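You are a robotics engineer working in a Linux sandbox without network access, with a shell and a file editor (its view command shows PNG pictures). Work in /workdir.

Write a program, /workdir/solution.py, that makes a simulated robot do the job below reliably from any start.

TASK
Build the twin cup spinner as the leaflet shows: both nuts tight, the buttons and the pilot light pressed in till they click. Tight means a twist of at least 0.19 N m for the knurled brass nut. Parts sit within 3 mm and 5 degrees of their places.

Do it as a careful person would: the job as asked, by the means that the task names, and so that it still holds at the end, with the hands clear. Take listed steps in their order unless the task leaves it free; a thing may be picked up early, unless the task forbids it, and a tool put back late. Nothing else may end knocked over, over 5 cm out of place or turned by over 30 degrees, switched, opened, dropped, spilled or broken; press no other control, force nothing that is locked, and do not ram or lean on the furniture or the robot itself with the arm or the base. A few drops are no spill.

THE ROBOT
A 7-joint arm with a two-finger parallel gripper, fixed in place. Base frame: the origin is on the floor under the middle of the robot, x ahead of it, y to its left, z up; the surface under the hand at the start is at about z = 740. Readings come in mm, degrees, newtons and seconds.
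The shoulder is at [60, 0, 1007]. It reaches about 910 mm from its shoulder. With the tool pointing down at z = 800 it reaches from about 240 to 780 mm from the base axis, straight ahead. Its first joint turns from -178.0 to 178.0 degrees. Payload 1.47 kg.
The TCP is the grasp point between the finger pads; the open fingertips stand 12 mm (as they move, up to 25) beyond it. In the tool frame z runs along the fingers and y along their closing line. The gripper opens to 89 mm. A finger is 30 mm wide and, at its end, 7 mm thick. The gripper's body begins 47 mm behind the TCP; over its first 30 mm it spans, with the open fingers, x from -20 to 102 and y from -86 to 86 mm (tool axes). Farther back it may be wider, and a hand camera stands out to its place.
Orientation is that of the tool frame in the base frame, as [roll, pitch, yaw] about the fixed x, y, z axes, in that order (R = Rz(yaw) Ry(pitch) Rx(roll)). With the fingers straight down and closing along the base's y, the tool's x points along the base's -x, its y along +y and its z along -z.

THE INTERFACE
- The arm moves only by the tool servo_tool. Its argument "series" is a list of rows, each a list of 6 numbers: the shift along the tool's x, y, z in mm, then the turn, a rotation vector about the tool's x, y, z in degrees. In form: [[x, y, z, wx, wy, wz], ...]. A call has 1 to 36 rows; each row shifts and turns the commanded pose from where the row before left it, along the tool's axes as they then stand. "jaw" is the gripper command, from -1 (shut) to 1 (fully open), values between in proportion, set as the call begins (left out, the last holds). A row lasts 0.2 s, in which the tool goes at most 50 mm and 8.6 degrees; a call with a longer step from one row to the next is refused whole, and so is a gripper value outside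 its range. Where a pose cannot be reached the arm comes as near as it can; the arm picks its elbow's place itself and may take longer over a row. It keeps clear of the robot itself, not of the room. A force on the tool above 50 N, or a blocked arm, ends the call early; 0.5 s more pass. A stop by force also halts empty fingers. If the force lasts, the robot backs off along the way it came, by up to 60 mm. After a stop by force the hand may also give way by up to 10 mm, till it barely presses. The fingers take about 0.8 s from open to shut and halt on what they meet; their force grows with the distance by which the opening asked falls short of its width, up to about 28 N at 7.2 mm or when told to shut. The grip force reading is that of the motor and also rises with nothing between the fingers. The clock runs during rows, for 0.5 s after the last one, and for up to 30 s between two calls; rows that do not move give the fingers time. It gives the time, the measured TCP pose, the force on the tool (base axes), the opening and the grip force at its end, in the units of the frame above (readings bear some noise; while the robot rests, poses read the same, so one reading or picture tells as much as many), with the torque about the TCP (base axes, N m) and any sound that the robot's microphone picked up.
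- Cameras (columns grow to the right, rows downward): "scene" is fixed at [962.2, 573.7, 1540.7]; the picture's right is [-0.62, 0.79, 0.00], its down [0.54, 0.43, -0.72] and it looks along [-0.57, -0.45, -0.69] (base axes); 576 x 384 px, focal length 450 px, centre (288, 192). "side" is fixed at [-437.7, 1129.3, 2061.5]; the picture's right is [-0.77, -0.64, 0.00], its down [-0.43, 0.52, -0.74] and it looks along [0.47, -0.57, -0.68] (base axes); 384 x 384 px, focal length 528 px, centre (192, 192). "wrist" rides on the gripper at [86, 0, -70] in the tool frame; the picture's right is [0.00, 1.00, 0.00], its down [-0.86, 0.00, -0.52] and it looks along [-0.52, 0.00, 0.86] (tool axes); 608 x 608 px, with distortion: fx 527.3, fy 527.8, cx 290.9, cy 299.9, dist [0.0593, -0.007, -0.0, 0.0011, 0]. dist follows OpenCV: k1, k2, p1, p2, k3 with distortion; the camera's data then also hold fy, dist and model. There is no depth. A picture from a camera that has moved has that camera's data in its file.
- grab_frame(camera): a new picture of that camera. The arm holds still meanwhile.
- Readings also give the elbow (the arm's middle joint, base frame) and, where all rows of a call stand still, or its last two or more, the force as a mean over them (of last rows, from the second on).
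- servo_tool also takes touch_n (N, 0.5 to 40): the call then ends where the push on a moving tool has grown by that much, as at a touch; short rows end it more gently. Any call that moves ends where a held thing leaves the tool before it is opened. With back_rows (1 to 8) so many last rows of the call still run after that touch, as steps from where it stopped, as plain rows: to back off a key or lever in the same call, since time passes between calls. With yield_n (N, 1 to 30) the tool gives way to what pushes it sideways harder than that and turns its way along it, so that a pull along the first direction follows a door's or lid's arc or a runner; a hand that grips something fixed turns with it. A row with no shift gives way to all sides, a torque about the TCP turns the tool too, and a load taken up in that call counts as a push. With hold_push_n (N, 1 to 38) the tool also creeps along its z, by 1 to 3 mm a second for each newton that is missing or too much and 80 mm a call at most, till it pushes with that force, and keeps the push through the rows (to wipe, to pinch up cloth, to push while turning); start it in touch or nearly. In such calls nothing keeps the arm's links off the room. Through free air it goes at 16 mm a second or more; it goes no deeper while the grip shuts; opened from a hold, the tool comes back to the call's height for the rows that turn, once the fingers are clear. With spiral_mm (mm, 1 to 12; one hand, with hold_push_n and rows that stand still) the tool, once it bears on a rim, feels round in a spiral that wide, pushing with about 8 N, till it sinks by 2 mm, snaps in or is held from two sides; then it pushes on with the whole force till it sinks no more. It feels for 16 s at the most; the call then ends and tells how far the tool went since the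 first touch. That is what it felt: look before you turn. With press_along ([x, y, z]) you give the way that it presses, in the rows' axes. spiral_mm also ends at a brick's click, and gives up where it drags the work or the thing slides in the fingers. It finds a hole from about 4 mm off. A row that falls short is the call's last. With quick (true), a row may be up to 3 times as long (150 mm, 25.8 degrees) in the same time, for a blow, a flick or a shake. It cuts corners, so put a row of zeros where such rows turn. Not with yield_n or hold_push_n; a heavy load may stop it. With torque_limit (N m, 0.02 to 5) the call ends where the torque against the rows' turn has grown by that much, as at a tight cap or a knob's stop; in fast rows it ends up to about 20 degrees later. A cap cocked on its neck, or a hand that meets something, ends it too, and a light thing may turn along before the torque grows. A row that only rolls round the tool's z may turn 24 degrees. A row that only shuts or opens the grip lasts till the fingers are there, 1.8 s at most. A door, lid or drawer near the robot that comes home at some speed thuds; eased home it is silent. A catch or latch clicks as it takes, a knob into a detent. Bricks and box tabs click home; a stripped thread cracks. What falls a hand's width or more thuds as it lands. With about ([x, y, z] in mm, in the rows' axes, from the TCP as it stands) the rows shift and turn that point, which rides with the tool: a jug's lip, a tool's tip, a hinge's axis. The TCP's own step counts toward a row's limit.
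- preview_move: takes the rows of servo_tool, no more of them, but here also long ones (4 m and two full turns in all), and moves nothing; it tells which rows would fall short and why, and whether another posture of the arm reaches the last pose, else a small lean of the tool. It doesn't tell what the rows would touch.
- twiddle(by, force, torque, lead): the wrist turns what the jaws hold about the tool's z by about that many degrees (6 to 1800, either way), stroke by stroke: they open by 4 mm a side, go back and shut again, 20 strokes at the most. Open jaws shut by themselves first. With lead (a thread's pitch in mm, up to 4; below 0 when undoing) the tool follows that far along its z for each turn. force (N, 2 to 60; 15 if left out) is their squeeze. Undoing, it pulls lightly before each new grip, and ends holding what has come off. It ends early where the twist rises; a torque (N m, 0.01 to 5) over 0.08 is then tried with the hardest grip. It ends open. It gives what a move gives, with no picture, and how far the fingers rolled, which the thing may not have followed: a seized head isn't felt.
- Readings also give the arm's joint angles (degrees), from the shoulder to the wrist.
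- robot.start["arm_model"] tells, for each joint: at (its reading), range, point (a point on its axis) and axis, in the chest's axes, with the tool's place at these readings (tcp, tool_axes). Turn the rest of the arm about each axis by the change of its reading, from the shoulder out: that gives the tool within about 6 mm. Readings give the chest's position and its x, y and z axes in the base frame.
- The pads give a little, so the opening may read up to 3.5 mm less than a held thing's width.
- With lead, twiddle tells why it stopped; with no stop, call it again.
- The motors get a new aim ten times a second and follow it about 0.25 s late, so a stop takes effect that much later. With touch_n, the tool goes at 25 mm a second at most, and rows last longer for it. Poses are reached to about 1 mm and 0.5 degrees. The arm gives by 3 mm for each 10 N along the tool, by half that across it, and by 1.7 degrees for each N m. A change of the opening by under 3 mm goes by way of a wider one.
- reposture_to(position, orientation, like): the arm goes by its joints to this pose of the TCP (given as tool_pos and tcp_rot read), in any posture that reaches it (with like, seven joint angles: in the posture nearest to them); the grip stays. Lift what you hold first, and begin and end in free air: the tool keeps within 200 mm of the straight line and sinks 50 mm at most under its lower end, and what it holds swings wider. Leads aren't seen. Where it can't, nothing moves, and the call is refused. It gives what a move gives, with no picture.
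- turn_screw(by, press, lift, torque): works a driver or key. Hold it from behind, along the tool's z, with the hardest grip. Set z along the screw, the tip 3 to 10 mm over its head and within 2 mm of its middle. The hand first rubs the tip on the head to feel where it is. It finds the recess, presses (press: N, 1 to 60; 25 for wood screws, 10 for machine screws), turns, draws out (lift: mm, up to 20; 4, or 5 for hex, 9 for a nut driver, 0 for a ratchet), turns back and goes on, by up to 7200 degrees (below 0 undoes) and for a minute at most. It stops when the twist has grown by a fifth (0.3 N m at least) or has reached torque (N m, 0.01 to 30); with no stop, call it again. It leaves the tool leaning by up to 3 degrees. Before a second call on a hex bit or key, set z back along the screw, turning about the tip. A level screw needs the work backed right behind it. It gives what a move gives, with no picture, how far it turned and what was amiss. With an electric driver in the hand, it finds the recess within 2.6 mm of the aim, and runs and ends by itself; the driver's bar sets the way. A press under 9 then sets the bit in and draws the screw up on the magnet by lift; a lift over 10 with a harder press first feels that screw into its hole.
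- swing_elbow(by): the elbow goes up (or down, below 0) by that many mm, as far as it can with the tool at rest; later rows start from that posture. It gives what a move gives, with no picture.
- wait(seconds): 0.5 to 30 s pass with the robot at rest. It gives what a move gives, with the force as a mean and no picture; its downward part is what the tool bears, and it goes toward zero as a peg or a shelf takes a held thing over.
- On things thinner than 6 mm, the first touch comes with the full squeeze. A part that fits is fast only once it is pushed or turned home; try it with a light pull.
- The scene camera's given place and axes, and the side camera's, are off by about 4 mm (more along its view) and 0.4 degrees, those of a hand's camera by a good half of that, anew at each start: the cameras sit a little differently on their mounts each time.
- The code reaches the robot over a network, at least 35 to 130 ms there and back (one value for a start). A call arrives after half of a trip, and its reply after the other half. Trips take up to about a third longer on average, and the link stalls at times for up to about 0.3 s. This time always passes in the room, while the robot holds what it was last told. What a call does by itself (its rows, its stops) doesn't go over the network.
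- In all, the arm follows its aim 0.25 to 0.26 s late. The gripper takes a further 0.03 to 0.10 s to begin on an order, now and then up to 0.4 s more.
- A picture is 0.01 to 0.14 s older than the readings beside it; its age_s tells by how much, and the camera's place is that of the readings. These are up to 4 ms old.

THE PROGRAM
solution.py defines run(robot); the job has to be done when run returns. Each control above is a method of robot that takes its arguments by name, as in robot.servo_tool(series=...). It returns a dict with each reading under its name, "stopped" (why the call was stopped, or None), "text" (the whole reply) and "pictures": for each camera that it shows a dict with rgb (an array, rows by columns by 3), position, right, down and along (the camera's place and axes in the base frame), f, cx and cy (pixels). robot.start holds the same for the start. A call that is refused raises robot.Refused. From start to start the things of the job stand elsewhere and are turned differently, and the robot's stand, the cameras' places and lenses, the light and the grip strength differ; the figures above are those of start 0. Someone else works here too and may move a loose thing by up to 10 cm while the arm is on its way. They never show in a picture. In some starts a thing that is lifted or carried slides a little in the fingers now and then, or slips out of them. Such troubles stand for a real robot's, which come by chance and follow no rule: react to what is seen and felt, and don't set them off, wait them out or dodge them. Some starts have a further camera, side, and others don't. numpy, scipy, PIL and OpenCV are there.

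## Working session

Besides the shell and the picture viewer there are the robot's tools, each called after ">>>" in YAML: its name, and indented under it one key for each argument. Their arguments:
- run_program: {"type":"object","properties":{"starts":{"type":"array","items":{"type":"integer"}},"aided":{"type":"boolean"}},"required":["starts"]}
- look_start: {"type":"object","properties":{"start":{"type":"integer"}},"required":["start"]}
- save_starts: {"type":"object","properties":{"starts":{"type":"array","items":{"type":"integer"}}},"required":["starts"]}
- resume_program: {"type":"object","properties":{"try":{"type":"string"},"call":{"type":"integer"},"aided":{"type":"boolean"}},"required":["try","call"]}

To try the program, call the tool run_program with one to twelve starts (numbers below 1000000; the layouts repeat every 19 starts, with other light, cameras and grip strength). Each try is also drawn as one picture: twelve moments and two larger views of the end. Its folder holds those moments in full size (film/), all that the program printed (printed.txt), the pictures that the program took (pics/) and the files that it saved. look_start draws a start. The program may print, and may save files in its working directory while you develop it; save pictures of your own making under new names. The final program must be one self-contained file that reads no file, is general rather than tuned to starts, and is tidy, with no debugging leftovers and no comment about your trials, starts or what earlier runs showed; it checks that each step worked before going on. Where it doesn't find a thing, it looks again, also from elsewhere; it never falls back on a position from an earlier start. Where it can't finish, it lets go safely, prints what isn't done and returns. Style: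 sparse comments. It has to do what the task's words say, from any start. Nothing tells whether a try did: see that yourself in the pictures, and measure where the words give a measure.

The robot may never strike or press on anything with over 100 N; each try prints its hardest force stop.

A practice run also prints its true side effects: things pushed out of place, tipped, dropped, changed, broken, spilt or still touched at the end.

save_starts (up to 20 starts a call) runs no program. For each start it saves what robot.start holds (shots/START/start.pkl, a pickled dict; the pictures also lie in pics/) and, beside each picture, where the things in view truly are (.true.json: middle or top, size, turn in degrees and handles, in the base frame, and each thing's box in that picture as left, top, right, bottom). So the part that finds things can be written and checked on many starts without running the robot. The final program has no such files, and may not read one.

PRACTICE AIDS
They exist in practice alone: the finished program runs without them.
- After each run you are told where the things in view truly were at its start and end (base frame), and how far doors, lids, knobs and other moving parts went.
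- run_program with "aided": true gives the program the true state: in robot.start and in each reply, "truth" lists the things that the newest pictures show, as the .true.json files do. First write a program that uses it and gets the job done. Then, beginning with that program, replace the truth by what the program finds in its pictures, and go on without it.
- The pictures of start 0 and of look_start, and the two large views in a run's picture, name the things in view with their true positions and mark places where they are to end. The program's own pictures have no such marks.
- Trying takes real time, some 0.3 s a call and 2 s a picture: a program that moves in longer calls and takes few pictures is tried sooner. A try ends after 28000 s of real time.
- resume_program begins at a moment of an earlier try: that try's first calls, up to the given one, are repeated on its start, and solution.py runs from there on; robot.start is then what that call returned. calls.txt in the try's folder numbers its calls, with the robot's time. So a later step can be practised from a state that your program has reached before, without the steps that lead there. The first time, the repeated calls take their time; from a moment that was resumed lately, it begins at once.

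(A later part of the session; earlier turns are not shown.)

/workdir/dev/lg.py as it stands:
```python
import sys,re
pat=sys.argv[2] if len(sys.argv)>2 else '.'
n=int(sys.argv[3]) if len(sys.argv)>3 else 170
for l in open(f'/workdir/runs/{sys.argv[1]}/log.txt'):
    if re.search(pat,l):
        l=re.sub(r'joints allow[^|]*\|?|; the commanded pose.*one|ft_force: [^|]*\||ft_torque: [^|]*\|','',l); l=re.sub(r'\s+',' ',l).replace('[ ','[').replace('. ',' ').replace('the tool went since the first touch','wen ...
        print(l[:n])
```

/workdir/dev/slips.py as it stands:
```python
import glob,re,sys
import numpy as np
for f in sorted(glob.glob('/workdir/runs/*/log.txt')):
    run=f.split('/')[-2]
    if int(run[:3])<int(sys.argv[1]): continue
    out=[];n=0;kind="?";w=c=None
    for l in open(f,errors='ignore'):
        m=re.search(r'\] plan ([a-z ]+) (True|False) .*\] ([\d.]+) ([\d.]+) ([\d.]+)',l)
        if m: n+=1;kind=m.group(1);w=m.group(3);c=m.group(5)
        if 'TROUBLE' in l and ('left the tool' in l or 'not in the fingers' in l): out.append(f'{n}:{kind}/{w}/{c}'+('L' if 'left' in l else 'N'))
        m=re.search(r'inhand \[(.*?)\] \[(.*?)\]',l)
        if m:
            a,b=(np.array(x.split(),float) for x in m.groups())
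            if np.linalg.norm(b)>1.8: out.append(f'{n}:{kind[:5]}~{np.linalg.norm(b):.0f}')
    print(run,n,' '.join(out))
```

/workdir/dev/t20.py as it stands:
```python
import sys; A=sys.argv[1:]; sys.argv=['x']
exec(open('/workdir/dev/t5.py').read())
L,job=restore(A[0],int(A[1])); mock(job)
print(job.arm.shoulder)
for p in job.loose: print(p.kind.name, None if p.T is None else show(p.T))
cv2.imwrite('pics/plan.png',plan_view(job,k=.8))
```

>>> run_program:
  starts: [40,41,48,49,50,52,53,54,55,56]

```text
start 40: the program ran to its end; ended at 3896 s after 2291 calls; force stops 0; side effects: twin pilot on the floor; picture: runs/020_start40/film.png
truly, at the start (base frame, mm): motor hood middle [305.0, 472.0, 801.0], turned -45.0 degrees; gear motor middle [298.0, 629.0, 778.0], turned -45.0 degrees; spacer tube middle [127.0, 523.0, 799.0], turned -45.0 degrees; roller post middle [325.0, 212.0, 775.0], turned -45.0 degrees; roller middle [552.0, 134.0, 766.0], turned -122.0 degrees; roller middle [594.0, 92.0, 766.0], turned -122.0 degrees; drip pan middle [565.0, -67.0, 760.0], turned -60.0 degrees; orange foam arm middle [721.0, 177.0, 782.0], turned 135.0 degrees; gear motor middle [154.0, 665.0, 771.0], turned -142.0 degrees; spacer tube middle [170.0, 481.0, 799.0], turned -45.0 degrees; roller post middle [375.0, 163.0, 775.0], turned -45.0 degrees; roller middle [636.0, 49.0, 766.0], turned -122.0 degrees; roller middle [679.0, 7.0, 766.0], turned -122.0 degrees; drip pan middle [672.0, -101.0, 754.0], turned -134.0 degrees; orange foam arm middle [665.0, 120.0, 782.0], turned 135.0 degrees; knurled brass nut middle [77.0, 528.0, 759.0], turned 89.0 degrees
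truly, at the end (base frame, mm): motor hood middle [366.0, 399.0, 807.0], turned -45.0 degrees; gear motor middle [407.0, 416.0, 814.0], turned -45.0 degrees; roller post middle [325.0, 212.0, 775.0], turned -45.0 degrees; roller middle [552.0, 134.0, 766.0], turned -127.0 degrees; roller middle [594.0, 92.0, 766.0], turned -127.0 degrees; drip pan middle [565.0, -67.0, 760.0], turned -60.0 degrees; orange foam arm middle [721.0, 177.0, 782.0], turned 135.0 degrees; gear motor middle [348.0, 357.0, 814.0], turned -45.0 degrees; spacer tube middle [424.0, 459.0, 805.0], turned -66.0 degrees; roller post middle [374.0, 164.0, 775.0], turned -50.0 degrees; roller middle [636.0, 49.0, 766.0], turned -127.0 degrees; roller middle [679.0, 7.0, 766.0], turned -126.0 degrees; drip pan middle [673.0, -101.0, 754.0], turned -135.0 degrees; orange foam arm middle [665.0, 120.0, 782.0], turned 135.0 degrees; knurled brass nut middle [305.0, 339.0, 863.0], turned 50.0 degrees; push button middle [254.0, 552.0, 763.0], turned 4.0 degrees
Trying again: the held thing left the tool; the commanded pose is now the measured one
Trying again: the held thing left the tool; the commanded pose is now the measured one
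Trying again: reposture_to was refused: it found no way there; nothing moved
Trying again: a pilot light could not be made out
Trying again: a pilot light was not found
Trying again: a pilot light was not found
Trying again: a pilot light was not found
Trying again: a pilot light was not found
Trying again: a pilot light was not found
Trying again: reposture_to was refused: it found no way there; nothing moved
Trying again: a pilot light was not found
Trying again: a pilot light was not found
Trying again: a pilot light was not found
Trying again: a pilot light was not found
Trying again: a pilot light was not found
Trying again: a pilot light was not found
Trying again: a pilot light was not found
Trying again: a pilot light was not found
Giving up: the pilot light could not be built in
Not done: pilot light, button, button, roller post, roller post, roller, roller, roller, roller, drip pan, drip pan, foam arm, foam arm

start 41: the program ran to its end; ended at 1851 s after 956 calls; force stops 0; side effects: none; picture: runs/020_start41/film.png
truly, at the start (base frame, mm): motor hood middle [235.0, 543.0, 801.0], turned -45.0 degrees; gear motor middle [-33.0, 599.0, 766.0], turned 130.0 degrees; spacer tube middle [57.0, 594.0, 799.0], turned -45.0 degrees; roller post middle [255.0, 283.0, 775.0], turned -45.0 degrees; roller middle [481.0, 205.0, 766.0], turned -120.0 degrees; roller middle [523.0, 163.0, 766.0], turned -120.0 degrees; drip pan middle [390.0, 129.0, 760.0], turned -45.0 degrees; orange foam arm middle [651.0, 247.0, 782.0], turned 135.0 degrees; gear motor middle [103.0, 634.0, 778.0], turned 47.0 degrees; spacer tube middle [99.0, 552.0, 799.0], turned -45.0 degrees; roller post middle [304.0, 233.0, 775.0], turned -45.0 degrees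; roller middle [566.0, 120.0, 766.0], turned -120.0 degrees; roller middle [608.0, 78.0, 766.0], turned -120.0 degrees; drip pan middle [684.0, 25.0, 754.0], turned 96.0 degrees; orange foam arm middle [594.0, 191.0, 782.0], turned 135.0 degrees; knurled brass nut middle [170.0, 778.0, 750.0], turned 25.0 degrees
truly, at the end (base frame, mm): motor hood middle [294.0, 471.0, 807.0], turned -45.0 degrees; gear motor middle [277.0, 427.0, 814.0], turned -44.0 degrees; spacer tube middle [234.0, 409.0, 805.0], turned -90.0 degrees; roller post middle [420.0, 403.0, 781.0], turned 135.0 degrees; roller middle [428.0, 412.0, 799.0], turned 96.0 degrees; roller middle [413.0, 395.0, 799.0], turned 66.0 degrees; drip pan middle [473.0, 351.0, 766.0], turned -45.0 degrees; orange foam arm middle [364.0, 341.0, 816.0], turned 136.0 degrees; gear motor middle [337.0, 487.0, 814.0], turned -45.0 degrees; spacer tube middle [353.0, 529.0, 805.0], turned -78.0 degrees; roller post middle [361.0, 344.0, 781.0], turned -45.0 degrees; roller middle [369.0, 352.0, 799.0], turned 53.0 degrees; roller middle [353.0, 336.0, 799.0], turned -139.0 degrees; drip pan middle [413.0, 292.0, 766.0], turned 135.0 degrees; orange foam arm middle [423.0, 400.0, 815.0], turned 135.0 degrees; knurled brass nut middle [235.0, 410.0, 863.0], turned -90.0 degrees
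solution.py:1879: UserWarning: Gimbal lock detected. Setting third angle to zero since it is not possible to uniquely determine all angles.
  views = self.inspect(part)
The spinner is built.

start 48: the program ran to its end; ended at 2260 s after 1113 calls; force stops 0; side effects: none; picture: runs/020_start48/film.png
truly, at the start (base frame, mm): motor hood middle [341.0, 578.0, 801.0], turned -45.0 degrees; gear motor middle [410.0, 762.0, 766.0], turned 15.0 degrees; spacer tube middle [163.0, 629.0, 799.0], turned -45.0 degrees; roller post middle [361.0, 318.0, 775.0], turned -45.0 degrees; roller middle [587.0, 240.0, 766.0], turned -121.0 degrees; roller middle [629.0, 198.0, 766.0], turned -121.0 degrees; drip pan middle [528.0, 132.0, 760.0], turned 152.0 degrees; orange foam arm middle [757.0, 283.0, 782.0], turned 135.0 degrees; gear motor middle [196.0, 722.0, 778.0], turned 136.0 degrees; spacer tube middle [205.0, 587.0, 799.0], turned -45.0 degrees; roller post middle [410.0, 269.0, 775.0], turned -45.0 degrees; roller middle [672.0, 156.0, 766.0], turned -121.0 degrees; roller middle [714.0, 113.0, 766.0], turned -121.0 degrees; drip pan middle [669.0, 81.0, 760.0], turned 131.0 degrees; orange foam arm middle [700.0, 226.0, 782.0], turned 135.0 degrees; knurled brass nut middle [130.0, 703.0, 747.0], turned -29.0 degrees
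truly, at the end (base frame, mm): motor hood middle [401.0, 505.0, 807.0], turned -45.0 degrees; gear motor middle [443.0, 522.0, 814.0], turned -45.0 degrees; spacer tube middle [341.0, 446.0, 805.0], turned -94.0 degrees; roller post middle [526.0, 439.0, 781.0], turned -45.0 degrees; roller middle [535.0, 447.0, 799.0], turned 46.0 degrees; roller middle [519.0, 430.0, 799.0], turned -136.0 degrees; drip pan middle [578.0, 387.0, 766.0], turned 135.0 degrees; orange foam arm middle [471.0, 376.0, 815.0], turned 136.0 degrees; gear motor middle [383.0, 463.0, 814.0], turned -45.0 degrees; spacer tube middle [460.0, 565.0, 805.0], turned -59.0 degrees; roller post middle [467.0, 380.0, 781.0], turned -45.0 degrees; roller middle [475.0, 388.0, 799.0], turned -140.0 degrees; roller middle [459.0, 372.0, 799.0], turned -136.0 degrees; drip pan middle [519.0, 327.0, 766.0], turned 135.0 degrees; orange foam arm middle [530.0, 435.0, 815.0], turned 135.0 degrees; knurled brass nut middle [341.0, 446.0, 863.0], turned -110.0 degrees
The spinner is built.

start 49: the program ran to its end; ended at 2013 s after 1091 calls; force stops 0; side effects: none; picture: runs/020_start49/film.png
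truly, at the start (base frame, mm): motor hood middle [270.0, 649.0, 801.0], turned -45.0 degrees; gear motor middle [180.0, 826.0, 778.0], turned 57.0 degrees; spacer tube middle [92.0, 700.0, 799.0], turned -45.0 degrees; roller post middle [290.0, 389.0, 775.0], turned -45.0 degrees; roller middle [516.0, 311.0, 766.0], turned -122.0 degrees; roller middle [559.0, 269.0, 766.0], turned -122.0 degrees; drip pan middle [665.0, 92.0, 755.0], turned -32.0 degrees; orange foam arm middle [686.0, 354.0, 782.0], turned 135.0 degrees; gear motor middle [23.0, 732.0, 766.0], turned 6.0 degrees; spacer tube middle [134.0, 658.0, 799.0], turned -45.0 degrees; roller post middle [339.0, 339.0, 775.0], turned -45.0 degrees; roller middle [601.0, 226.0, 766.0], turned -122.0 degrees; roller middle [643.0, 184.0, 766.0], turned -122.0 degrees; drip pan middle [567.0, 79.0, 760.0], turned -41.0 degrees; orange foam arm middle [629.0, 297.0, 782.0], turned 135.0 degrees; knurled brass nut middle [315.0, 805.0, 749.0], turned -19.0 degrees
truly, at the end (base frame, mm): motor hood middle [331.0, 576.0, 807.0], turned -45.0 degrees; gear motor middle [372.0, 593.0, 814.0], turned -45.0 degrees; spacer tube middle [271.0, 516.0, 805.0], turned -91.0 degrees; roller post middle [456.0, 509.0, 781.0], turned 135.0 degrees; roller middle [464.0, 517.0, 799.0], turned -139.0 degrees; roller middle [448.0, 501.0, 799.0], turned -135.0 degrees; drip pan middle [449.0, 397.0, 766.0], turned 135.0 degrees; orange foam arm middle [400.0, 446.0, 815.0], turned 135.0 degrees; gear motor middle [313.0, 534.0, 814.0], turned -45.0 degrees; spacer tube middle [389.0, 635.0, 805.0], turned -73.0 degrees; roller post middle [396.0, 450.0, 781.0], turned -45.0 degrees; roller middle [405.0, 458.0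, 799.0], turned 47.0 degrees; roller middle [389.0, 442.0, 799.0], turned -137.0 degrees; drip pan middle [508.0, 457.0, 766.0], turned 135.0 degrees; orange foam arm middle [459.0, 506.0, 815.0], turned 136.0 degrees; knurled brass nut middle [389.0, 635.0, 863.0], turned 142.0 degrees
The spinner is built.

start 50: the program ran to its end; ended at 1776 s after 895 calls; force stops 0; side effects: none; picture: runs/020_start50/film.png
truly, at the start (base frame, mm): motor hood middle [368.0, 565.0, 801.0], turned 137.0 degrees; gear motor middle [177.0, 542.0, 778.0], turned 142.0 degrees; spacer tube middle [198.0, 594.0, 799.0], turned -45.0 degrees; roller post middle [396.0, 283.0, 775.0], turned -45.0 degrees; roller middle [622.0, 205.0, 766.0], turned -116.0 degrees; roller middle [665.0, 163.0, 766.0], turned -116.0 degrees; drip pan middle [550.0, 115.0, 760.0], turned -36.0 degrees; orange foam arm middle [792.0, 247.0, 782.0], turned 135.0 degrees; gear motor middle [141.0, 643.0, 766.0], turned -141.0 degrees; spacer tube middle [240.0, 552.0, 799.0], turned -45.0 degrees; roller post middle [445.0, 233.0, 775.0], turned -45.0 degrees; roller middle [707.0, 120.0, 766.0], turned -116.0 degrees; roller middle [750.0, 78.0, 766.0], turned -116.0 degrees; drip pan middle [684.0, -10.0, 760.0], turned 138.0 degrees; orange foam arm middle [735.0, 191.0, 782.0], turned 135.0 degrees; knurled brass nut middle [417.0, 724.0, 747.0], turned 171.0 degrees
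truly, at the end (base frame, mm): motor hood middle [436.0, 470.0, 807.0], turned -45.0 degrees; gear motor middle [478.0, 487.0, 814.0], turned -45.0 degrees; spacer tube middle [376.0, 411.0, 805.0], turned -69.0 degrees; roller post middle [562.0, 403.0, 781.0], turned -45.0 degrees; roller middle [570.0, 412.0, 799.0], turned -156.0 degrees; roller middle [554.0, 395.0, 799.0], turned -134.0 degrees; drip pan middle [613.0, 351.0, 766.0], turned -45.0 degrees; orange foam arm middle [505.0, 342.0, 815.0], turned 137.0 degrees; gear motor middle [419.0, 427.0, 814.0], turned -45.0 degrees; spacer tube middle [495.0, 530.0, 805.0], turned -75.0 degrees; roller post middle [502.0, 344.0, 781.0], turned -45.0 degrees; roller middle [511.0, 352.0, 799.0], turned -136.0 degrees; roller middle [494.0, 336.0, 799.0], turned -136.0 degrees; drip pan middle [554.0, 292.0, 766.0], turned 135.0 degrees; orange foam arm middle [564.0, 401.0, 815.0], turned 136.0 degrees; knurled brass nut middle [376.0, 410.0, 863.0], turned 173.0 degrees
The spinner is built.

start 52: the program ran to its end; ended at 2039 s after 1109 calls; force stops 0; side effects: none; picture: runs/020_start52/film.png
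truly, at the start (base frame, mm): motor hood middle [373.0, 631.0, 801.0], turned 137.0 degrees; gear motor middle [292.0, 818.0, 778.0], turned 63.0 degrees; spacer tube middle [198.0, 665.0, 799.0], turned -45.0 degrees; roller post middle [396.0, 354.0, 775.0], turned -45.0 degrees; roller middle [622.0, 276.0, 766.0], turned -119.0 degrees; roller middle [665.0, 233.0, 766.0], turned -119.0 degrees; drip pan middle [561.0, 202.0, 760.0], turned 39.0 degrees; orange foam arm middle [792.0, 318.0, 782.0], turned 135.0 degrees; gear motor middle [147.0, 760.0, 766.0], turned 119.0 degrees; spacer tube middle [240.0, 622.0, 799.0], turned -45.0 degrees; roller post middle [445.0, 304.0, 775.0], turned -45.0 degrees; roller middle [707.0, 191.0, 766.0], turned -119.0 degrees; roller middle [750.0, 148.0, 766.0], turned -119.0 degrees; drip pan middle [618.0, 106.0, 760.0], turned -156.0 degrees; orange foam arm middle [735.0, 262.0, 782.0], turned 135.0 degrees; knurled brass nut middle [203.0, 582.0, 759.0], turned -33.0 degrees
truly, at the end (base frame, mm): motor hood middle [436.0, 541.0, 807.0], turned -45.0 degrees; gear motor middle [419.0, 498.0, 814.0], turned -45.0 degrees; spacer tube middle [376.0, 481.0, 805.0], turned -74.0 degrees; roller post middle [562.0, 474.0, 781.0], turned -45.0 degrees; roller middle [570.0, 482.0, 799.0], turned 46.0 degrees; roller middle [554.0, 466.0, 799.0], turned 58.0 degrees; drip pan middle [614.0, 423.0, 766.0], turned -45.0 degrees; orange foam arm middle [506.0, 412.0, 815.0], turned 135.0 degrees; gear motor middle [478.0, 558.0, 814.0], turned -45.0 degrees; spacer tube middle [495.0, 600.0, 805.0], turned -60.0 degrees; roller post middle [502.0, 415.0, 781.0], turned -45.0 degrees; roller middle [511.0, 423.0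, 799.0], turned 47.0 degrees; roller middle [494.0, 407.0, 799.0], turned -136.0 degrees; drip pan middle [555.0, 363.0, 766.0], turned 135.0 degrees; orange foam arm middle [565.0, 471.0, 815.0], turned 135.0 degrees; knurled brass nut middle [376.0, 481.0, 863.0], turned -59.0 degrees
Trying again: the motor has moved
The spinner is built.

start 53: the program ran to its end; ended at 2123 s after 1140 calls; force stops 0; side effects: none; picture: runs/020_start53/film.png
truly, at the start (base frame, mm): motor hood middle [305.0, 543.0, 801.0], turned -45.0 degrees; gear motor middle [333.0, 745.0, 766.0], turned -63.0 degrees; spacer tube middle [127.0, 594.0, 799.0], turned -45.0 degrees; roller post middle [325.0, 283.0, 775.0], turned -45.0 degrees; roller middle [552.0, 205.0, 766.0], turned -125.0 degrees; roller middle [594.0, 163.0, 766.0], turned -125.0 degrees; drip pan middle [487.0, 101.0, 760.0], turned 164.0 degrees; orange foam arm middle [721.0, 247.0, 782.0], turned 135.0 degrees; gear motor middle [117.0, 696.0, 766.0], turned -41.0 degrees; spacer tube middle [170.0, 552.0, 799.0], turned -45.0 degrees; roller post middle [375.0, 233.0, 775.0], turned -45.0 degrees; roller middle [636.0, 120.0, 766.0], turned -125.0 degrees; roller middle [679.0, 78.0, 766.0], turned -125.0 degrees; drip pan middle [631.0, -11.0, 760.0], turned 136.0 degrees; orange foam arm middle [665.0, 191.0, 782.0], turned 135.0 degrees; knurled brass nut middle [214.0, 753.0, 749.0], turned 71.0 degrees
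truly, at the end (base frame, mm): motor hood middle [365.0, 469.0, 807.0], turned -45.0 degrees; gear motor middle [348.0, 427.0, 814.0], turned -45.0 degrees; spacer tube middle [306.0, 411.0, 805.0], turned -85.0 degrees; roller post middle [325.0, 283.0, 775.0], turned -45.0 degrees; roller middle [552.0, 205.0, 766.0], turned -128.0 degrees; roller middle [594.0, 163.0, 766.0], turned -128.0 degrees; drip pan middle [487.0, 101.0, 760.0], turned 164.0 degrees; orange foam arm middle [721.0, 248.0, 782.0], turned 135.0 degrees; gear motor middle [407.0, 487.0, 814.0], turned -45.0 degrees; spacer tube middle [425.0, 529.0, 805.0], turned -51.0 degrees; roller post middle [375.0, 233.0, 775.0], turned -45.0 degrees; roller middle [636.0, 120.0, 766.0], turned -128.0 degrees; roller middle [679.0, 78.0, 766.0], turned -128.0 degrees; drip pan middle [631.0, -11.0, 760.0], turned 136.0 degrees; orange foam arm middle [665.0, 191.0, 782.0], turned 135.0 degrees; knurled brass nut middle [303.0, 873.0, 753.0], turned 40.0 degrees
Trying again: the held thing left the tool; the commanded pose is now the measured one
Trying again: the hood did not go in
Trying again: the held thing left the tool; the commanded pose is now the measured one
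Trying again: there is no way to take the nut
Trying again: there is no way to take the nut
Trying again: there is no way to take the nut
Trying again: there is no way to take the nut
Trying again: there is no way to take the nut
Trying again: there is no way to take the nut
Trying again: there is no way to take the nut
Trying again: there is no way to take the nut
Trying again: there is no way to take the nut
Trying again: there is no way to take the nut
Trying again: there is no way to take the nut
Trying again: there is no way to take the nut
Trying again: there is no way to take the nut
Trying again: there is no way to take the nut
Trying again: there is no way to take the nut
Giving up: the nut could not be built in
Not done: nut, pilot light, button, button, roller post, roller post, roller, roller, roller, roller, drip pan, drip pan, foam arm, foam arm

start 54: the program ran to its end; ended at 1941 s after 1011 calls; force stops 0; side effects: none; picture: runs/020_start54/film.png
truly, at the start (base frame, mm): motor hood middle [374.0, 506.0, 766.0], turned 86.0 degrees; gear motor middle [539.0, 245.0, 778.0], turned -34.0 degrees; spacer tube middle [410.0, 380.0, 799.0], turned -90.0 degrees; roller post middle [330.0, 20.0, 775.0], turned -90.0 degrees; roller middle [435.0, -195.0, 766.0], turned -170.0 degrees; roller middle [435.0, -255.0, 766.0], turned -170.0 degrees; drip pan middle [319.0, -168.0, 760.0], turned 44.0 degrees; orange foam arm middle [585.0, -285.0, 782.0], turned 90.0 degrees; gear motor middle [664.0, 349.0, 766.0], turned 53.0 degrees; spacer tube middle [410.0, 320.0, 799.0], turned -90.0 degrees; roller post middle [330.0, -50.0, 775.0], turned -90.0 degrees; roller middle [435.0, -315.0, 766.0], turned -170.0 degrees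; roller middle [435.0, -375.0, 766.0], turned -170.0 degrees; drip pan middle [345.0, -442.0, 756.0], turned 81.0 degrees; orange foam arm middle [505.0, -285.0, 782.0], turned 90.0 degrees; knurled brass nut middle [269.0, 140.0, 752.0], turned -93.0 degrees
truly, at the end (base frame, mm): motor hood middle [491.0, 124.0, 807.0], turned -90.0 degrees; gear motor middle [532.0, 106.0, 814.0], turned -90.0 degrees; spacer tube middle [406.0, 124.0, 805.0], turned -135.0 degrees; roller post middle [533.0, -12.0, 781.0], turned -90.0 degrees; roller middle [544.0, -12.0, 799.0], turned 65.0 degrees; roller middle [521.0, -13.0, 799.0], turned 12.0 degrees; drip pan middle [533.0, -87.0, 766.0], turned -90.0 degrees; orange foam arm middle [448.0, -16.0, 815.0], turned 89.0 degrees; gear motor middle [448.0, 106.0, 814.0], turned -90.0 degrees; spacer tube middle [573.0, 124.0, 805.0], turned -120.0 degrees; roller post middle [448.0, -12.0, 781.0], turned -90.0 degrees; roller middle [460.0, -12.0, 799.0], turned 152.0 degrees; roller middle [437.0, -12.0, 799.0], turned 179.0 degrees; drip pan middle [448.0, -86.0, 766.0], turned 90.0 degrees; orange foam arm middle [533.0, -16.0, 815.0], turned 89.0 degrees; knurled brass nut middle [406.0, 124.0, 863.0], turned -102.0 degrees
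Trying again: the held thing left the tool; the commanded pose is now the measured one
Trying again: the fingers met something beside the button
The spinner is built.

start 55: the program ran to its end; ended at 2063 s after 1095 calls; force stops 0; side effects: none; picture: runs/020_start55/film.png
truly, at the start (base frame, mm): motor hood middle [270.0, 578.0, 801.0], turned -45.0 degrees; gear motor middle [300.0, 763.0, 772.0], turned 152.0 degrees; spacer tube middle [92.0, 629.0, 799.0], turned -45.0 degrees; roller post middle [290.0, 318.0, 775.0], turned -45.0 degrees; roller middle [516.0, 240.0, 766.0], turned -121.0 degrees; roller middle [559.0, 198.0, 766.0], turned -121.0 degrees; drip pan middle [383.0, 208.0, 760.0], turned -95.0 degrees; orange foam arm middle [686.0, 283.0, 782.0], turned 135.0 degrees; gear motor middle [151.0, 760.0, 778.0], turned 120.0 degrees; spacer tube middle [134.0, 587.0, 799.0], turned -45.0 degrees; roller post middle [339.0, 269.0, 775.0], turned -45.0 degrees; roller middle [601.0, 156.0, 766.0], turned -121.0 degrees; roller middle [643.0, 113.0, 766.0], turned -121.0 degrees; drip pan middle [601.0, 24.0, 760.0], turned 88.0 degrees; orange foam arm middle [629.0, 226.0, 782.0], turned 135.0 degrees; knurled brass nut middle [24.0, 507.0, 753.0], turned -49.0 degrees
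truly, at the end (base frame, mm): motor hood middle [330.0, 506.0, 807.0], turned -45.0 degrees; gear motor middle [313.0, 463.0, 814.0], turned -45.0 degrees; spacer tube middle [270.0, 445.0, 805.0], turned -93.0 degrees; roller post middle [456.0, 439.0, 781.0], turned -45.0 degrees; roller middle [464.0, 447.0, 799.0], turned 78.0 degrees; roller middle [447.0, 431.0, 799.0], turned 67.0 degrees; drip pan middle [508.0, 387.0, 766.0], turned 135.0 degrees; orange foam arm middle [400.0, 376.0, 815.0], turned 133.0 degrees; gear motor middle [372.0, 522.0, 814.0], turned -45.0 degrees; spacer tube middle [389.0, 564.0, 805.0], turned -64.0 degrees; roller post middle [396.0, 379.0, 781.0], turned -45.0 degrees; roller middle [405.0, 387.0, 799.0], turned 53.0 degrees; roller middle [388.0, 371.0, 799.0], turned 68.0 degrees; drip pan middle [448.0, 327.0, 766.0], turned -45.0 degrees; orange foam arm middle [459.0, 435.0, 815.0], turned 134.0 degrees; knurled brass nut middle [389.0, 564.0, 863.0], turned -37.0 degrees
The spinner is built.

start 56: the program ran to its end; ended at 1759 s after 891 calls; force stops 0; side effects: none; picture: runs/020_start56/film.png
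truly, at the start (base frame, mm): motor hood middle [500.0, 168.0, 801.0], turned -90.0 degrees; gear motor middle [399.0, 433.0, 766.0], turned 126.0 degrees; spacer tube middle [410.0, 330.0, 799.0], turned -90.0 degrees; roller post middle [330.0, -30.0, 775.0], turned -90.0 degrees; roller middle [435.0, -245.0, 766.0], turned -167.0 degrees; roller middle [435.0, -305.0, 766.0], turned -167.0 degrees; drip pan middle [303.0, -240.0, 760.0], turned -89.0 degrees; orange foam arm middle [585.0, -335.0, 782.0], turned 90.0 degrees; gear motor middle [574.0, 302.0, 778.0], turned -83.0 degrees; spacer tube middle [410.0, 270.0, 799.0], turned -90.0 degrees; roller post middle [330.0, -100.0, 775.0], turned -90.0 degrees; roller middle [435.0, -365.0, 766.0], turned -167.0 degrees; roller middle [435.0, -425.0, 766.0], turned -167.0 degrees; drip pan middle [308.0, -479.0, 758.0], turned -6.0 degrees; orange foam arm middle [505.0, -335.0, 782.0], turned 90.0 degrees; knurled brass nut middle [274.0, 105.0, 747.0], turned -144.0 degrees
truly, at the end (base frame, mm): motor hood middle [491.0, 74.0, 807.0], turned -90.0 degrees; gear motor middle [448.0, 56.0, 814.0], turned -90.0 degrees; spacer tube middle [407.0, 74.0, 805.0], turned -137.0 degrees; roller post middle [532.0, -62.0, 781.0], turned -90.0 degrees; roller middle [543.0, -63.0, 799.0], turned 164.0 degrees; roller middle [521.0, -62.0, 799.0], turned 180.0 degrees; drip pan middle [532.0, -135.0, 766.0], turned -90.0 degrees; orange foam arm middle [449.0, -66.0, 815.0], turned 91.0 degrees; gear motor middle [532.0, 56.0, 814.0], turned -90.0 degrees; spacer tube middle [574.0, 74.0, 805.0], turned -106.0 degrees; roller post middle [448.0, -62.0, 781.0], turned -90.0 degrees; roller middle [460.0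, -62.0, 799.0], turned 147.0 degrees; roller middle [437.0, -62.0, 799.0], turned 177.0 degrees; drip pan middle [448.0, -135.0, 766.0], turned -90.0 degrees; orange foam arm middle [532.0, -66.0, 815.0], turned 90.0 degrees; knurled brass nut middle [406.0, 74.0, 863.0], turned 23.0 degrees
Trying again: the button has moved
solution.py:1879: UserWarning: Gimbal lock detected. Setting third angle to zero since it is not possible to uniquely determine all angles.
  views = self.inspect(part)
The spinner is built.
```

```bash
cd /workdir; python3 dev/rep.py 020 | cut -c1-420; python3 dev/slips.py 20; python3 dev/lg.py 020_start40 '.' 230 | grep -B6 -A8 'left the tool' | grep -v PRINT | head -60
```

```text
020_start40 [2291|4835s thud < the held thing left the > b1.01 thud < the held thing left the > b1.00 T1090/7 T1090/7 T21/2! b1.03 z-0.39 | T1050/7 T1050/7 T84/3! b1.03 z-0.35 | < reposture_to was refused> b1.00 < a pilot light could not > b1.01 < a pilot light was not fo> b1.01 < a pilot light was not fo> b1.01 < a pilot light was not fo> b1.06 < a pilot light was not fo> b1.00 < a pilot light was not fo> b1.00 < re
020_start41 [956|2553s T1070/7 T1070/7 T47/2! b1.03 z-0.08 | T1050/7 T1050/7 T171/4! b1.00 z-0.17 | P16s P16s P16s b1.02
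020_start48 [1113|3137s T1070/7 T1070/7 T811/10! b1.01 z-0.2 | T1060/7 T1060/7 T861/7 W9 W9 W1! W2! b1.03 z-0.2 | P16s P16s P16s b1.02
020_start49 [1091|2784s W9 W9 W10! W11! b1.00 z-0.17 | T1090/7 T1041/8! b1.03 z-0.4 | P16s P16s P16s b1.02
020_start50 [895|2594s T1070/7 T1070/7 T710/9 W0! W1! b1.00 z-0.16 | T1060/7 T1060/7 T187/4! b1.00 z-0.29 | P16s P16s P16s b1.02
020_start52 [1109|2887s < the motor has moved > b1.01 W9 W9 W10! W11! b1.00 z-0.07 | T1090/7 T1041/8! b1.01 z0.02 | spiral b1.01 P16s P16s P16s b1.03
020_start53 [1140|2873s thud < the held thing left the > b1.01 spiral b1.01 spiral spiral spiral < the hood did not go in > b1.04 T1070/7 T1070/7 T47/2! b1.01 z-0.04 | < the held thing left the > b1.04 < there is no way to take > b1.00 < there is no way to take > b1.00 < there is no way to take > b1.01 < there is no way to take > b1.00 < there is no way to take > b1.00 < there is no way to take > b1.04 < there is no 
020_start54 [1011|2652s thud < the held thing left the > b1.01 T1060/7 T1060/7 T163/4! b1.03 z-0.3 | T1060/7 T1060/7 T181/4! b1.00 z-0.49 | P16s < the fingers met somethin> b1.01 P16s P16s b1.04
020_start55 [1095|2872s T1070/7 T1070/7 T41/2! b1.00 z0.05 | T1060/7 T1060/7 T149/7! b1.00 z0.13 | P16s P16s P16s b1.03
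020_start56 [891|2565s T1060/7 T1060/7 T164/4! b1.00 z-0.09 | T1100/7 T1100/7 T221/7! b1.02 z-0.42 | P16s < the button has moved > b1.03 P16s P16s b1.04
{'placed motor': [0.87, 0.88, 0.58], 'placed spacer tube': [1.22, 0.74, 0.57], 'placed hood': [1.18, 0.35, 0.79], 'placed nut': [0.55, 0.56, 0.74], 'placed roller post': [1.63, 0.75, 0.79], 'placed roller': [1.33, 1.22, 0.48], 'placed drip pan': [1.82, 1.44, 0.48], 'placed foam arm': [1.61, 0.64, 0.43], 'audit roller post': [0.83, 0.83, 0.31], 'audit roller': [1.47, 1.56, 0.37], 'audit drip pan': [1.22, 2.22, 0.25], 
020_start40 10 1:motor/46/16.00L 2:motor~3 3:motor~4 8:nut/25.20/15.00L
020_start41 23 
020_start48 23 15:rolle~4
020_start49 25 
020_start50 21 
020_start52 25 
020_start53 10 1:motor/46/16.00L 8:hood~5 10:nut/25.20/10.00L
020_start54 25 6:hood/53/40L 15:butto~2 22:drip ~4
020_start55 25 
020_start56 21 
[67|358s] ==== place 0 motor robot time 76.80 [91.5, 10.0, -3.4, 92.0, -19.3, 102.0, 139.8] 
[73|380s] inspect motor [115.9 334 25.9 0 0 -89.9] 0.66 17.82 [22, 23] 
[73|389s] plan motor True [115.9 334.9 58.9 180 -15 90.1] [42 107 95 180 -15 90.] 46 64.00 16.00 
[77|397s] pregrasp [0 0.2 -0.1 -0 -0.1 -0.1] 0.66 [24] 
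[79|402s] closed 45.90 46 [-0.2 0.3 0.1 -0 0 -0.3] [-0.7, 0.3, -0.2] 
[82|412s] inhand [-0.1 0.1 0.1] [-0.36 -0.03 -0.1 ] 0.53 45.90 [25] 
[84|418s] !! reposture_to width: 0.1 | heard: thud | stopped: the held thing left the tool 
[84|418s] TROUBLE the held thing left the tool 
[98|445s] spot motor [((0.68), [115.0, 334.0, 26.0])] 
[104|456s] inspect motor [114.6 333.7 26 0 0 -89.5] 0.68 33.67 [30, 31] 
[117|478s] board [0.1 -0.1 -0 0 -0 0 ] 0.81 0.80 
[117|479s] ==== place 0 motor robot time 183.90 [52.9, -26.2, 3.2, 155.7, -67.9, 37.1, 103.2] 
[124|489s] inspect motor [114.6 333.7 25.8 -0 0 -89.8] 0.72 15.74 [36, 37] 
[124|489s] plan motor True [132.6 345.7 68.9 -180 0 0.2] [60 118 105.1 180 0 0 ] 20 38.00 70 
[130|498s] pregrasp [-0.2 -0 -0.1 -0.1 0 0.1] 0.73 [38] 
[132|502s] closed 20.40 20 [0.6 0 0.2 0.2 -0 -0.2] [-0.5, 1.6, 1.1] 
--
[337|1108s] ==== place 5 nut robot time 546.70 [51.2, 10.3, 1.5, 115.8, -0.5, 53.7, 7.9] 
[346|1127s] inspect nut [-210.4 92.9 -2 2.3 -36.6 12.5] 0.73 13.86 [72, 73] 
[346|1128s] plan nut False [-223.3 88.4 19.7 -169.2 -5.2 0.7] [-134.5 -248 32.6 180 30 75 ] 25.20 43.20 15.00 
[350|1138s] pregrasp [-0 0.1 -0.2 0 -0 -0 ] 0.84 [74] 
[352|1144s] closed 24.30 25.20 [-0 0.4 0.6 0.2 -0.1 -0.2] [0.6, -0.2, 0.5] 
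[355|1154s] inhand [-0.1 -0.8 0.1] [0.09 -0.05 -0.72] 0.85 24.30 [75] 
[357|1164s] !! reposture_to width: 0.0 | heard: thud | stopped: the held thing left the tool 
[357|1164s] TROUBLE the held thing left the tool 
[373|1206s] spot pilot light [((0.1), [16.0, -120.0, 18.0]), ((0.08), [-4.0, -203.0, 41.0])] 
[373|1207s] spot nut [((0.83), [-137.0, -116.0, 7.0])] 
[379|1231s] inspect nut [-136.8 -116.3 6.7 0 -0 147.7] 0.59 14.68 [80, 81] 
[392|1254s] board [0.1 -0.1 0 0 -0 0 ] 0.77 0.77 
[392|1254s] ==== place 5 nut robot time 641.30 [52.6, -26.3, 3.3, 155.9, -68.3, 36.9, 103.5] 
[398|1265s] inspect nut [-137 -116.1 6.8 0 -0 149.3] 0.72 99.00 [86, 87] 
[398|1267s] plan nut True [-137 -116.1 28.3 180 0 -30.7] [84 124 132.5 180 0 -0 ] 25.20 43.20 0.00 
[402|1274s] pregrasp [-0 0 0 0 -0 0.] 0.92 [88] 
```

```bash
cd /workdir && python3 dev/lg.py 020_start53 '.' 230 | grep -v PRINT | grep -B7 -A14 'TROUBLE the held' | head -90
```

```text
[70|347s] ==== place 0 motor robot time 85.20 [83.0, -34.8, 2.8, 144.3, -25.8, 50.2, 57.4] 
[79|371s] inspect motor [172.4 341.8 13.8 0 -0 -107.7] 0.72 21.42 [23, 24] 
[79|380s] plan motor True [171.4 338.7 43.3 180 -30 72.3] [42 102.7 91.5 180 -30 90 ] 46 64.00 16.00 
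[85|389s] pregrasp [0.5 -0.2 0.6 -0 0.2 0.1] 0.63 [25] 
[87|392s] closed 46.00 46 [1.1 0.1 -0 0 -0.1 0.1] [-0.2, -0.1, -0.1] 
[90|400s] inhand [-0 -0.2 0.1] [-0.48 -0.04 0.47] 0.54 46.00 [26] 
[92|407s] !! reposture_to width: 0.0 | heard: thud | stopped: the held thing left the tool 
[92|407s] TROUBLE the held thing left the tool 
[106|467s] spot motor [((0.25), [115.0, -181.0, 69.0]), ((0.22), [265.0, 206.0, 24.0])] 
[166|581s] spot motor [((0.77), [195.0, 368.0, 26.0]), ((0.1), [-50.0, -69.0, 44.0])] 
[174|603s] inspect motor [195.1 367.6 26.2 45.4 -90 -133.8] 0.86 3.33 [51, 52] 
[177|607s] inspect motor [195.2 367.5 26 -3.9 -90 -84.6] 0.85 7.90 [51, 52, 53] 
[180|613s] inspect motor [195.2 367.5 26 -7.6 -90 -80.9] 0.86 9.15 [51, 52, 53, 54] 
[196|631s] board [0 -0.2 0 -0 -0 0 ] 0.76 0.75 
[196|632s] ==== place 0 motor robot time 316.50 [32.3, 9.3, 3.0, 103.9, 15.0, 61.5, -72.3] 
[204|644s] inspect motor [195.2 367.5 26.2 -6.1 -90 -82.3] 0.77 7.85 [59, 60] 
[207|648s] inspect motor [195.3 367.4 26 -5.9 -90 -82.5] 0.80 8.61 [59, 60, 61] 
[207|649s] plan motor False [176.1 366.9 26.4 -180 -30 1.6] [-140 495.8 26.4 180 -30 90 ] 52 70.00 60 
[211|655s] pregrasp [0.1 -0.2 0 -0.1 0.2 -0 ] 0.79 [62] 
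[213|660s] closed 52.00 52 [0.7 0.3 -1.6 0.1 -0 -0.1] [0.5, -0.2, -0.5] 
[216|670s] inhand [-0.1 0.2 0 ] [-0.05 -0.1 0.11] 0.68 52.00 [63] 
[221|688s] inhand [0.1 -0.3 0 ] [-0.38 0.03 0.28] 0.69 52.00 [64] 
--
[609|2009s] ==== place 6 nut robot time 1156.60 [44.1, 22.3, 3.9, 82.1, -1.8, 75.5, 28.7] 
[616|2017s] inspect nut [93.2 431.5 -2.5 -3.3 -28.3 -78.8] 0.77 14.86 [123, 124] 
[616|2018s] plan nut False [91.8 436.4 20.8 175.6 -16.8 87.7] [-146.7 300 29.9 180 -45 -0 ] 25.20 43.20 10.00 
[620|2022s] pregrasp [0 0 0 0.1 0 0.1] 0.89 [125] 
[622|2024s] closed 24.80 25.20 [0.2 -0.4 -0.9 -0.2 -0 0 ] [0.0, 0.0, 0.0] 
[625|2028s] inhand [-0 0.1 -0 ] [0.19 -0.02 -0.37] 0.89 24.80 [126] 
[627|2031s] !! reposture_to width: 0.0 | stopped: the held thing left the tool 
[627|2031s] TROUBLE the held thing left the tool 
[643|2048s] spot nut [((0.49), [242.0, 453.0, 0.0])] 
[649|2053s] inspect nut [241.7 453.5 0.3 0.5 -90 -94.6] 0.46 99.00 [131, 132] 
[662|2068s] board [0.4 0 -0 0 -0 -0 ] 0.78 0.75 
[662|2068s] ==== place 6 nut robot time 1235.90 [39.9, 23.1, 3.8, 83.3, -1.5, 73.7, -27.2] 
[669|2077s] inspect nut [241.6 453.7 -0.4 -0.1 -90 -93.9] 0.43 99.00 [137, 138] 
[669|2089s] TROUBLE there is no way to take the nut 
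[687|2110s] board [0 -0.1 -0 0 -0 0 ] 0.75 0.75 
[687|2110s] ==== place 6 nut robot time 1284.40 [31.6, 9.2, 3.7, 104.2, 15.1, 61.2, -72.7] 
[694|2119s] inspect nut [241.9 453.4 0 -179.9 -90 85.4] 0.41 99.00 [143, 144] 
[694|2136s] TROUBLE there is no way to take the nut 
[709|2156s] board [0.1 0.1 0 -0 -0 -0 ] 0.78 0.78 
[709|2157s] ==== place 6 nut robot time 1332.80 [40.8, 23.0, 2.7, 83.6, -0.9, 73.3, -27.7] 
[716|2165s] inspect nut [241.8 453.3 0.1 -180 -90 85.2] 0.40 99.00 [149, 150] 
[716|2180s] TROUBLE there is no way to take the nut 
```

```bash
cd /workdir && python3 dev/lg.py 020_start40 'pilot|refused|thud' 300 | head -24; export OMP_NUM_THREADS=1;  python3 dev/t20.py 020_start40 0; grep -l "start2\b" -r runs/*/calls.txt; ls -d runs/*start2 runs/*start21
```

```text
[67|125s] spot pilot light [((0.62), [-157.0, -92.0, 10.0])] 
[84|418s] !! reposture_to width: 0.1 | heard: thud | stopped: the held thing left the tool 
[357|1164s] !! reposture_to width: 0.0 | heard: thud | stopped: the held thing left the tool 
[373|1206s] spot pilot light [((0.1), [16.0, -120.0, 18.0]), ((0.08), [-4.0, -203.0, 41.0])] 
[563|2056s] ==== place 7 pilot light robot time 1145.10 [63.0, -30.0, 3.1, 156.4, -63.9, 38.9, 99.1] 
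[575|2080s] spot pilot light [((0.3), [-156.0, 111.0, 8.0]), ((0.26), [156.0, -232.0, 0.0])] 
[635|2180s] spot pilot light [((0.2), [-152.0, 230.0, 9.0]), ((0.19), [-157.0, 173.0, 8.0])] 
[643|2205s] inspect pilot light [-155.6 228.3 7.2 177.5 -30.7 86.7] 0.26 99.00 [130, 131] 
[646|2216s] inspect pilot light [-156.5 225.9 11.3 176.9 -32.5 76.5] 0.13 99.00 [130, 131, 132] 
[656|2226s] refused [91.6, -46.2, 3.4, 151.7, -22.8, 75.0, 118.9] [128 -61 0 168 -50 76 100.] would fall short: row 15, 17, 20, 22, 23 (row 15: the arm would meet the robot's body; short by 3.0 mm and 3.0 degrees; no clear posture reaches the last pose from here; it does with the tool turned by [8.0
[657|2226s] TROUBLE reposture_to was refused: it found no way there; nothing moved 
[671|2241s] ==== place 7 pilot light robot time 1313.70 [60.0, 0.7, 9.1, 126.9, -53.0, 68.4, 121.9] 
[683|2268s] spot pilot light [((0.23), [-155.0, 231.0, 10.0]), ((0.2), [-156.0, 174.0, 7.0])] 
[743|2398s] spot pilot light [((0.27), [-155.0, 230.0, 7.0]), ((0.17), [-156.0, 173.0, 7.0])] 
[751|2420s] inspect pilot light [-155.2 229.7 6.2 -177.2 -15.7 -134.8] 0.00 99.00 [163, 164] 
[764|2450s] spot pilot light [((0.26), [-154.0, 230.0, 9.0]), ((0.16), [-152.0, 169.0, 6.0])] 
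[824|2579s] spot pilot light [((0.29), [-155.0, 230.0, 7.0]), ((0.21), [-157.0, 110.0, 6.0])] 
[831|2597s] inspect pilot light [-157.6 110.6 2.6 178.6 -25.9 -172.2] 0.00 99.00 [189, 190] 
[844|2630s] spot pilot light [((0.2), [-159.0, 169.0, 7.0]), ((0.18), [-154.0, 112.0, 10.0])] 
[904|2727s] spot pilot light [((0.25), [-155.0, 230.0, 7.0]), ((0.22), [-155.0, 170.0, 7.0])] 
[914|2748s] inspect pilot light [-155.1 169.6 6 178.7 -13.7 -105.9] 0.00 99.00 [215, 216] 
[914|2748s] TROUBLE a pilot light could not be made out 
[929|2761s] ==== place 7 pilot light robot time 1731.90 [59.5, 0.9, 9.5, 126.6, -52.7, 68.7, 121.9] 
[941|2787s] spot pilot light [((0.28), [-154.0, 170.0, 9.0]), ((0.2), [-90.0, 144.0, 14.0])] 
[-497.35   57.58  254.86]
motor [ 38.95 461.56  19.11  89.93 -33.41 172.69]
motor [115.5  333.81  26.05   0.35   0.23 -90.02]
spacer tube [-80.42 380.01  46.89  -0.02   0.12  -0.22]
spacer tube [-80.48 319.9   46.87   0.15   0.14   0.35]
hood [  9.86 217.94  48.55   0.02   0.09  90.02]
nut [-209.82   92.94   -1.85    5.12  -36.26    6.69]
nut [-112.07  418.36    7.19    3.37   -4.22 -113.3 ]
pilot light [-157.25  -92.07   10.45   -0.24    2.26   -2.78]
button [ 30.31 310.5   10.34  -3.42  -5.64   6.83]
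button [-217.76  346.17   -1.18    3.22    3.19    1.43]
roller post [-160.07   19.95   23.01    0.08   -0.05   90.  ]
roller post [-160.02  -50.09   22.95    0.12    0.1    90.23]
roller [ -54.35 -374.92   13.85 -147.57  -89.19 -122.54]
roller [ -54.63 -254.85   13.99   89.87  -82.76    0.34]
roller [ -54.55 -195.07   14.11   84.26  -83.36    6.78]
roller [ -54.49 -314.81   13.89 -172.25  -88.45  -97.01]
drip pan [-187.44 -346.69   10.04  177.76   -0.85 -105.16]
drip pan [-134.9  -446.73    2.95   19.67    1.06    0.63]
foam arm [  15.49 -285.51   29.61  -92.98  -87.8  -177.03]
foam arm [  95.4  -285.19   29.54  -84.44  -88.97  174.4 ]
runs/006_start2
runs/011_start2
runs/015_start21Exception ignored on flushing sys.stdout:
BrokenPipeError: [Errno 32] Broken pipe
```

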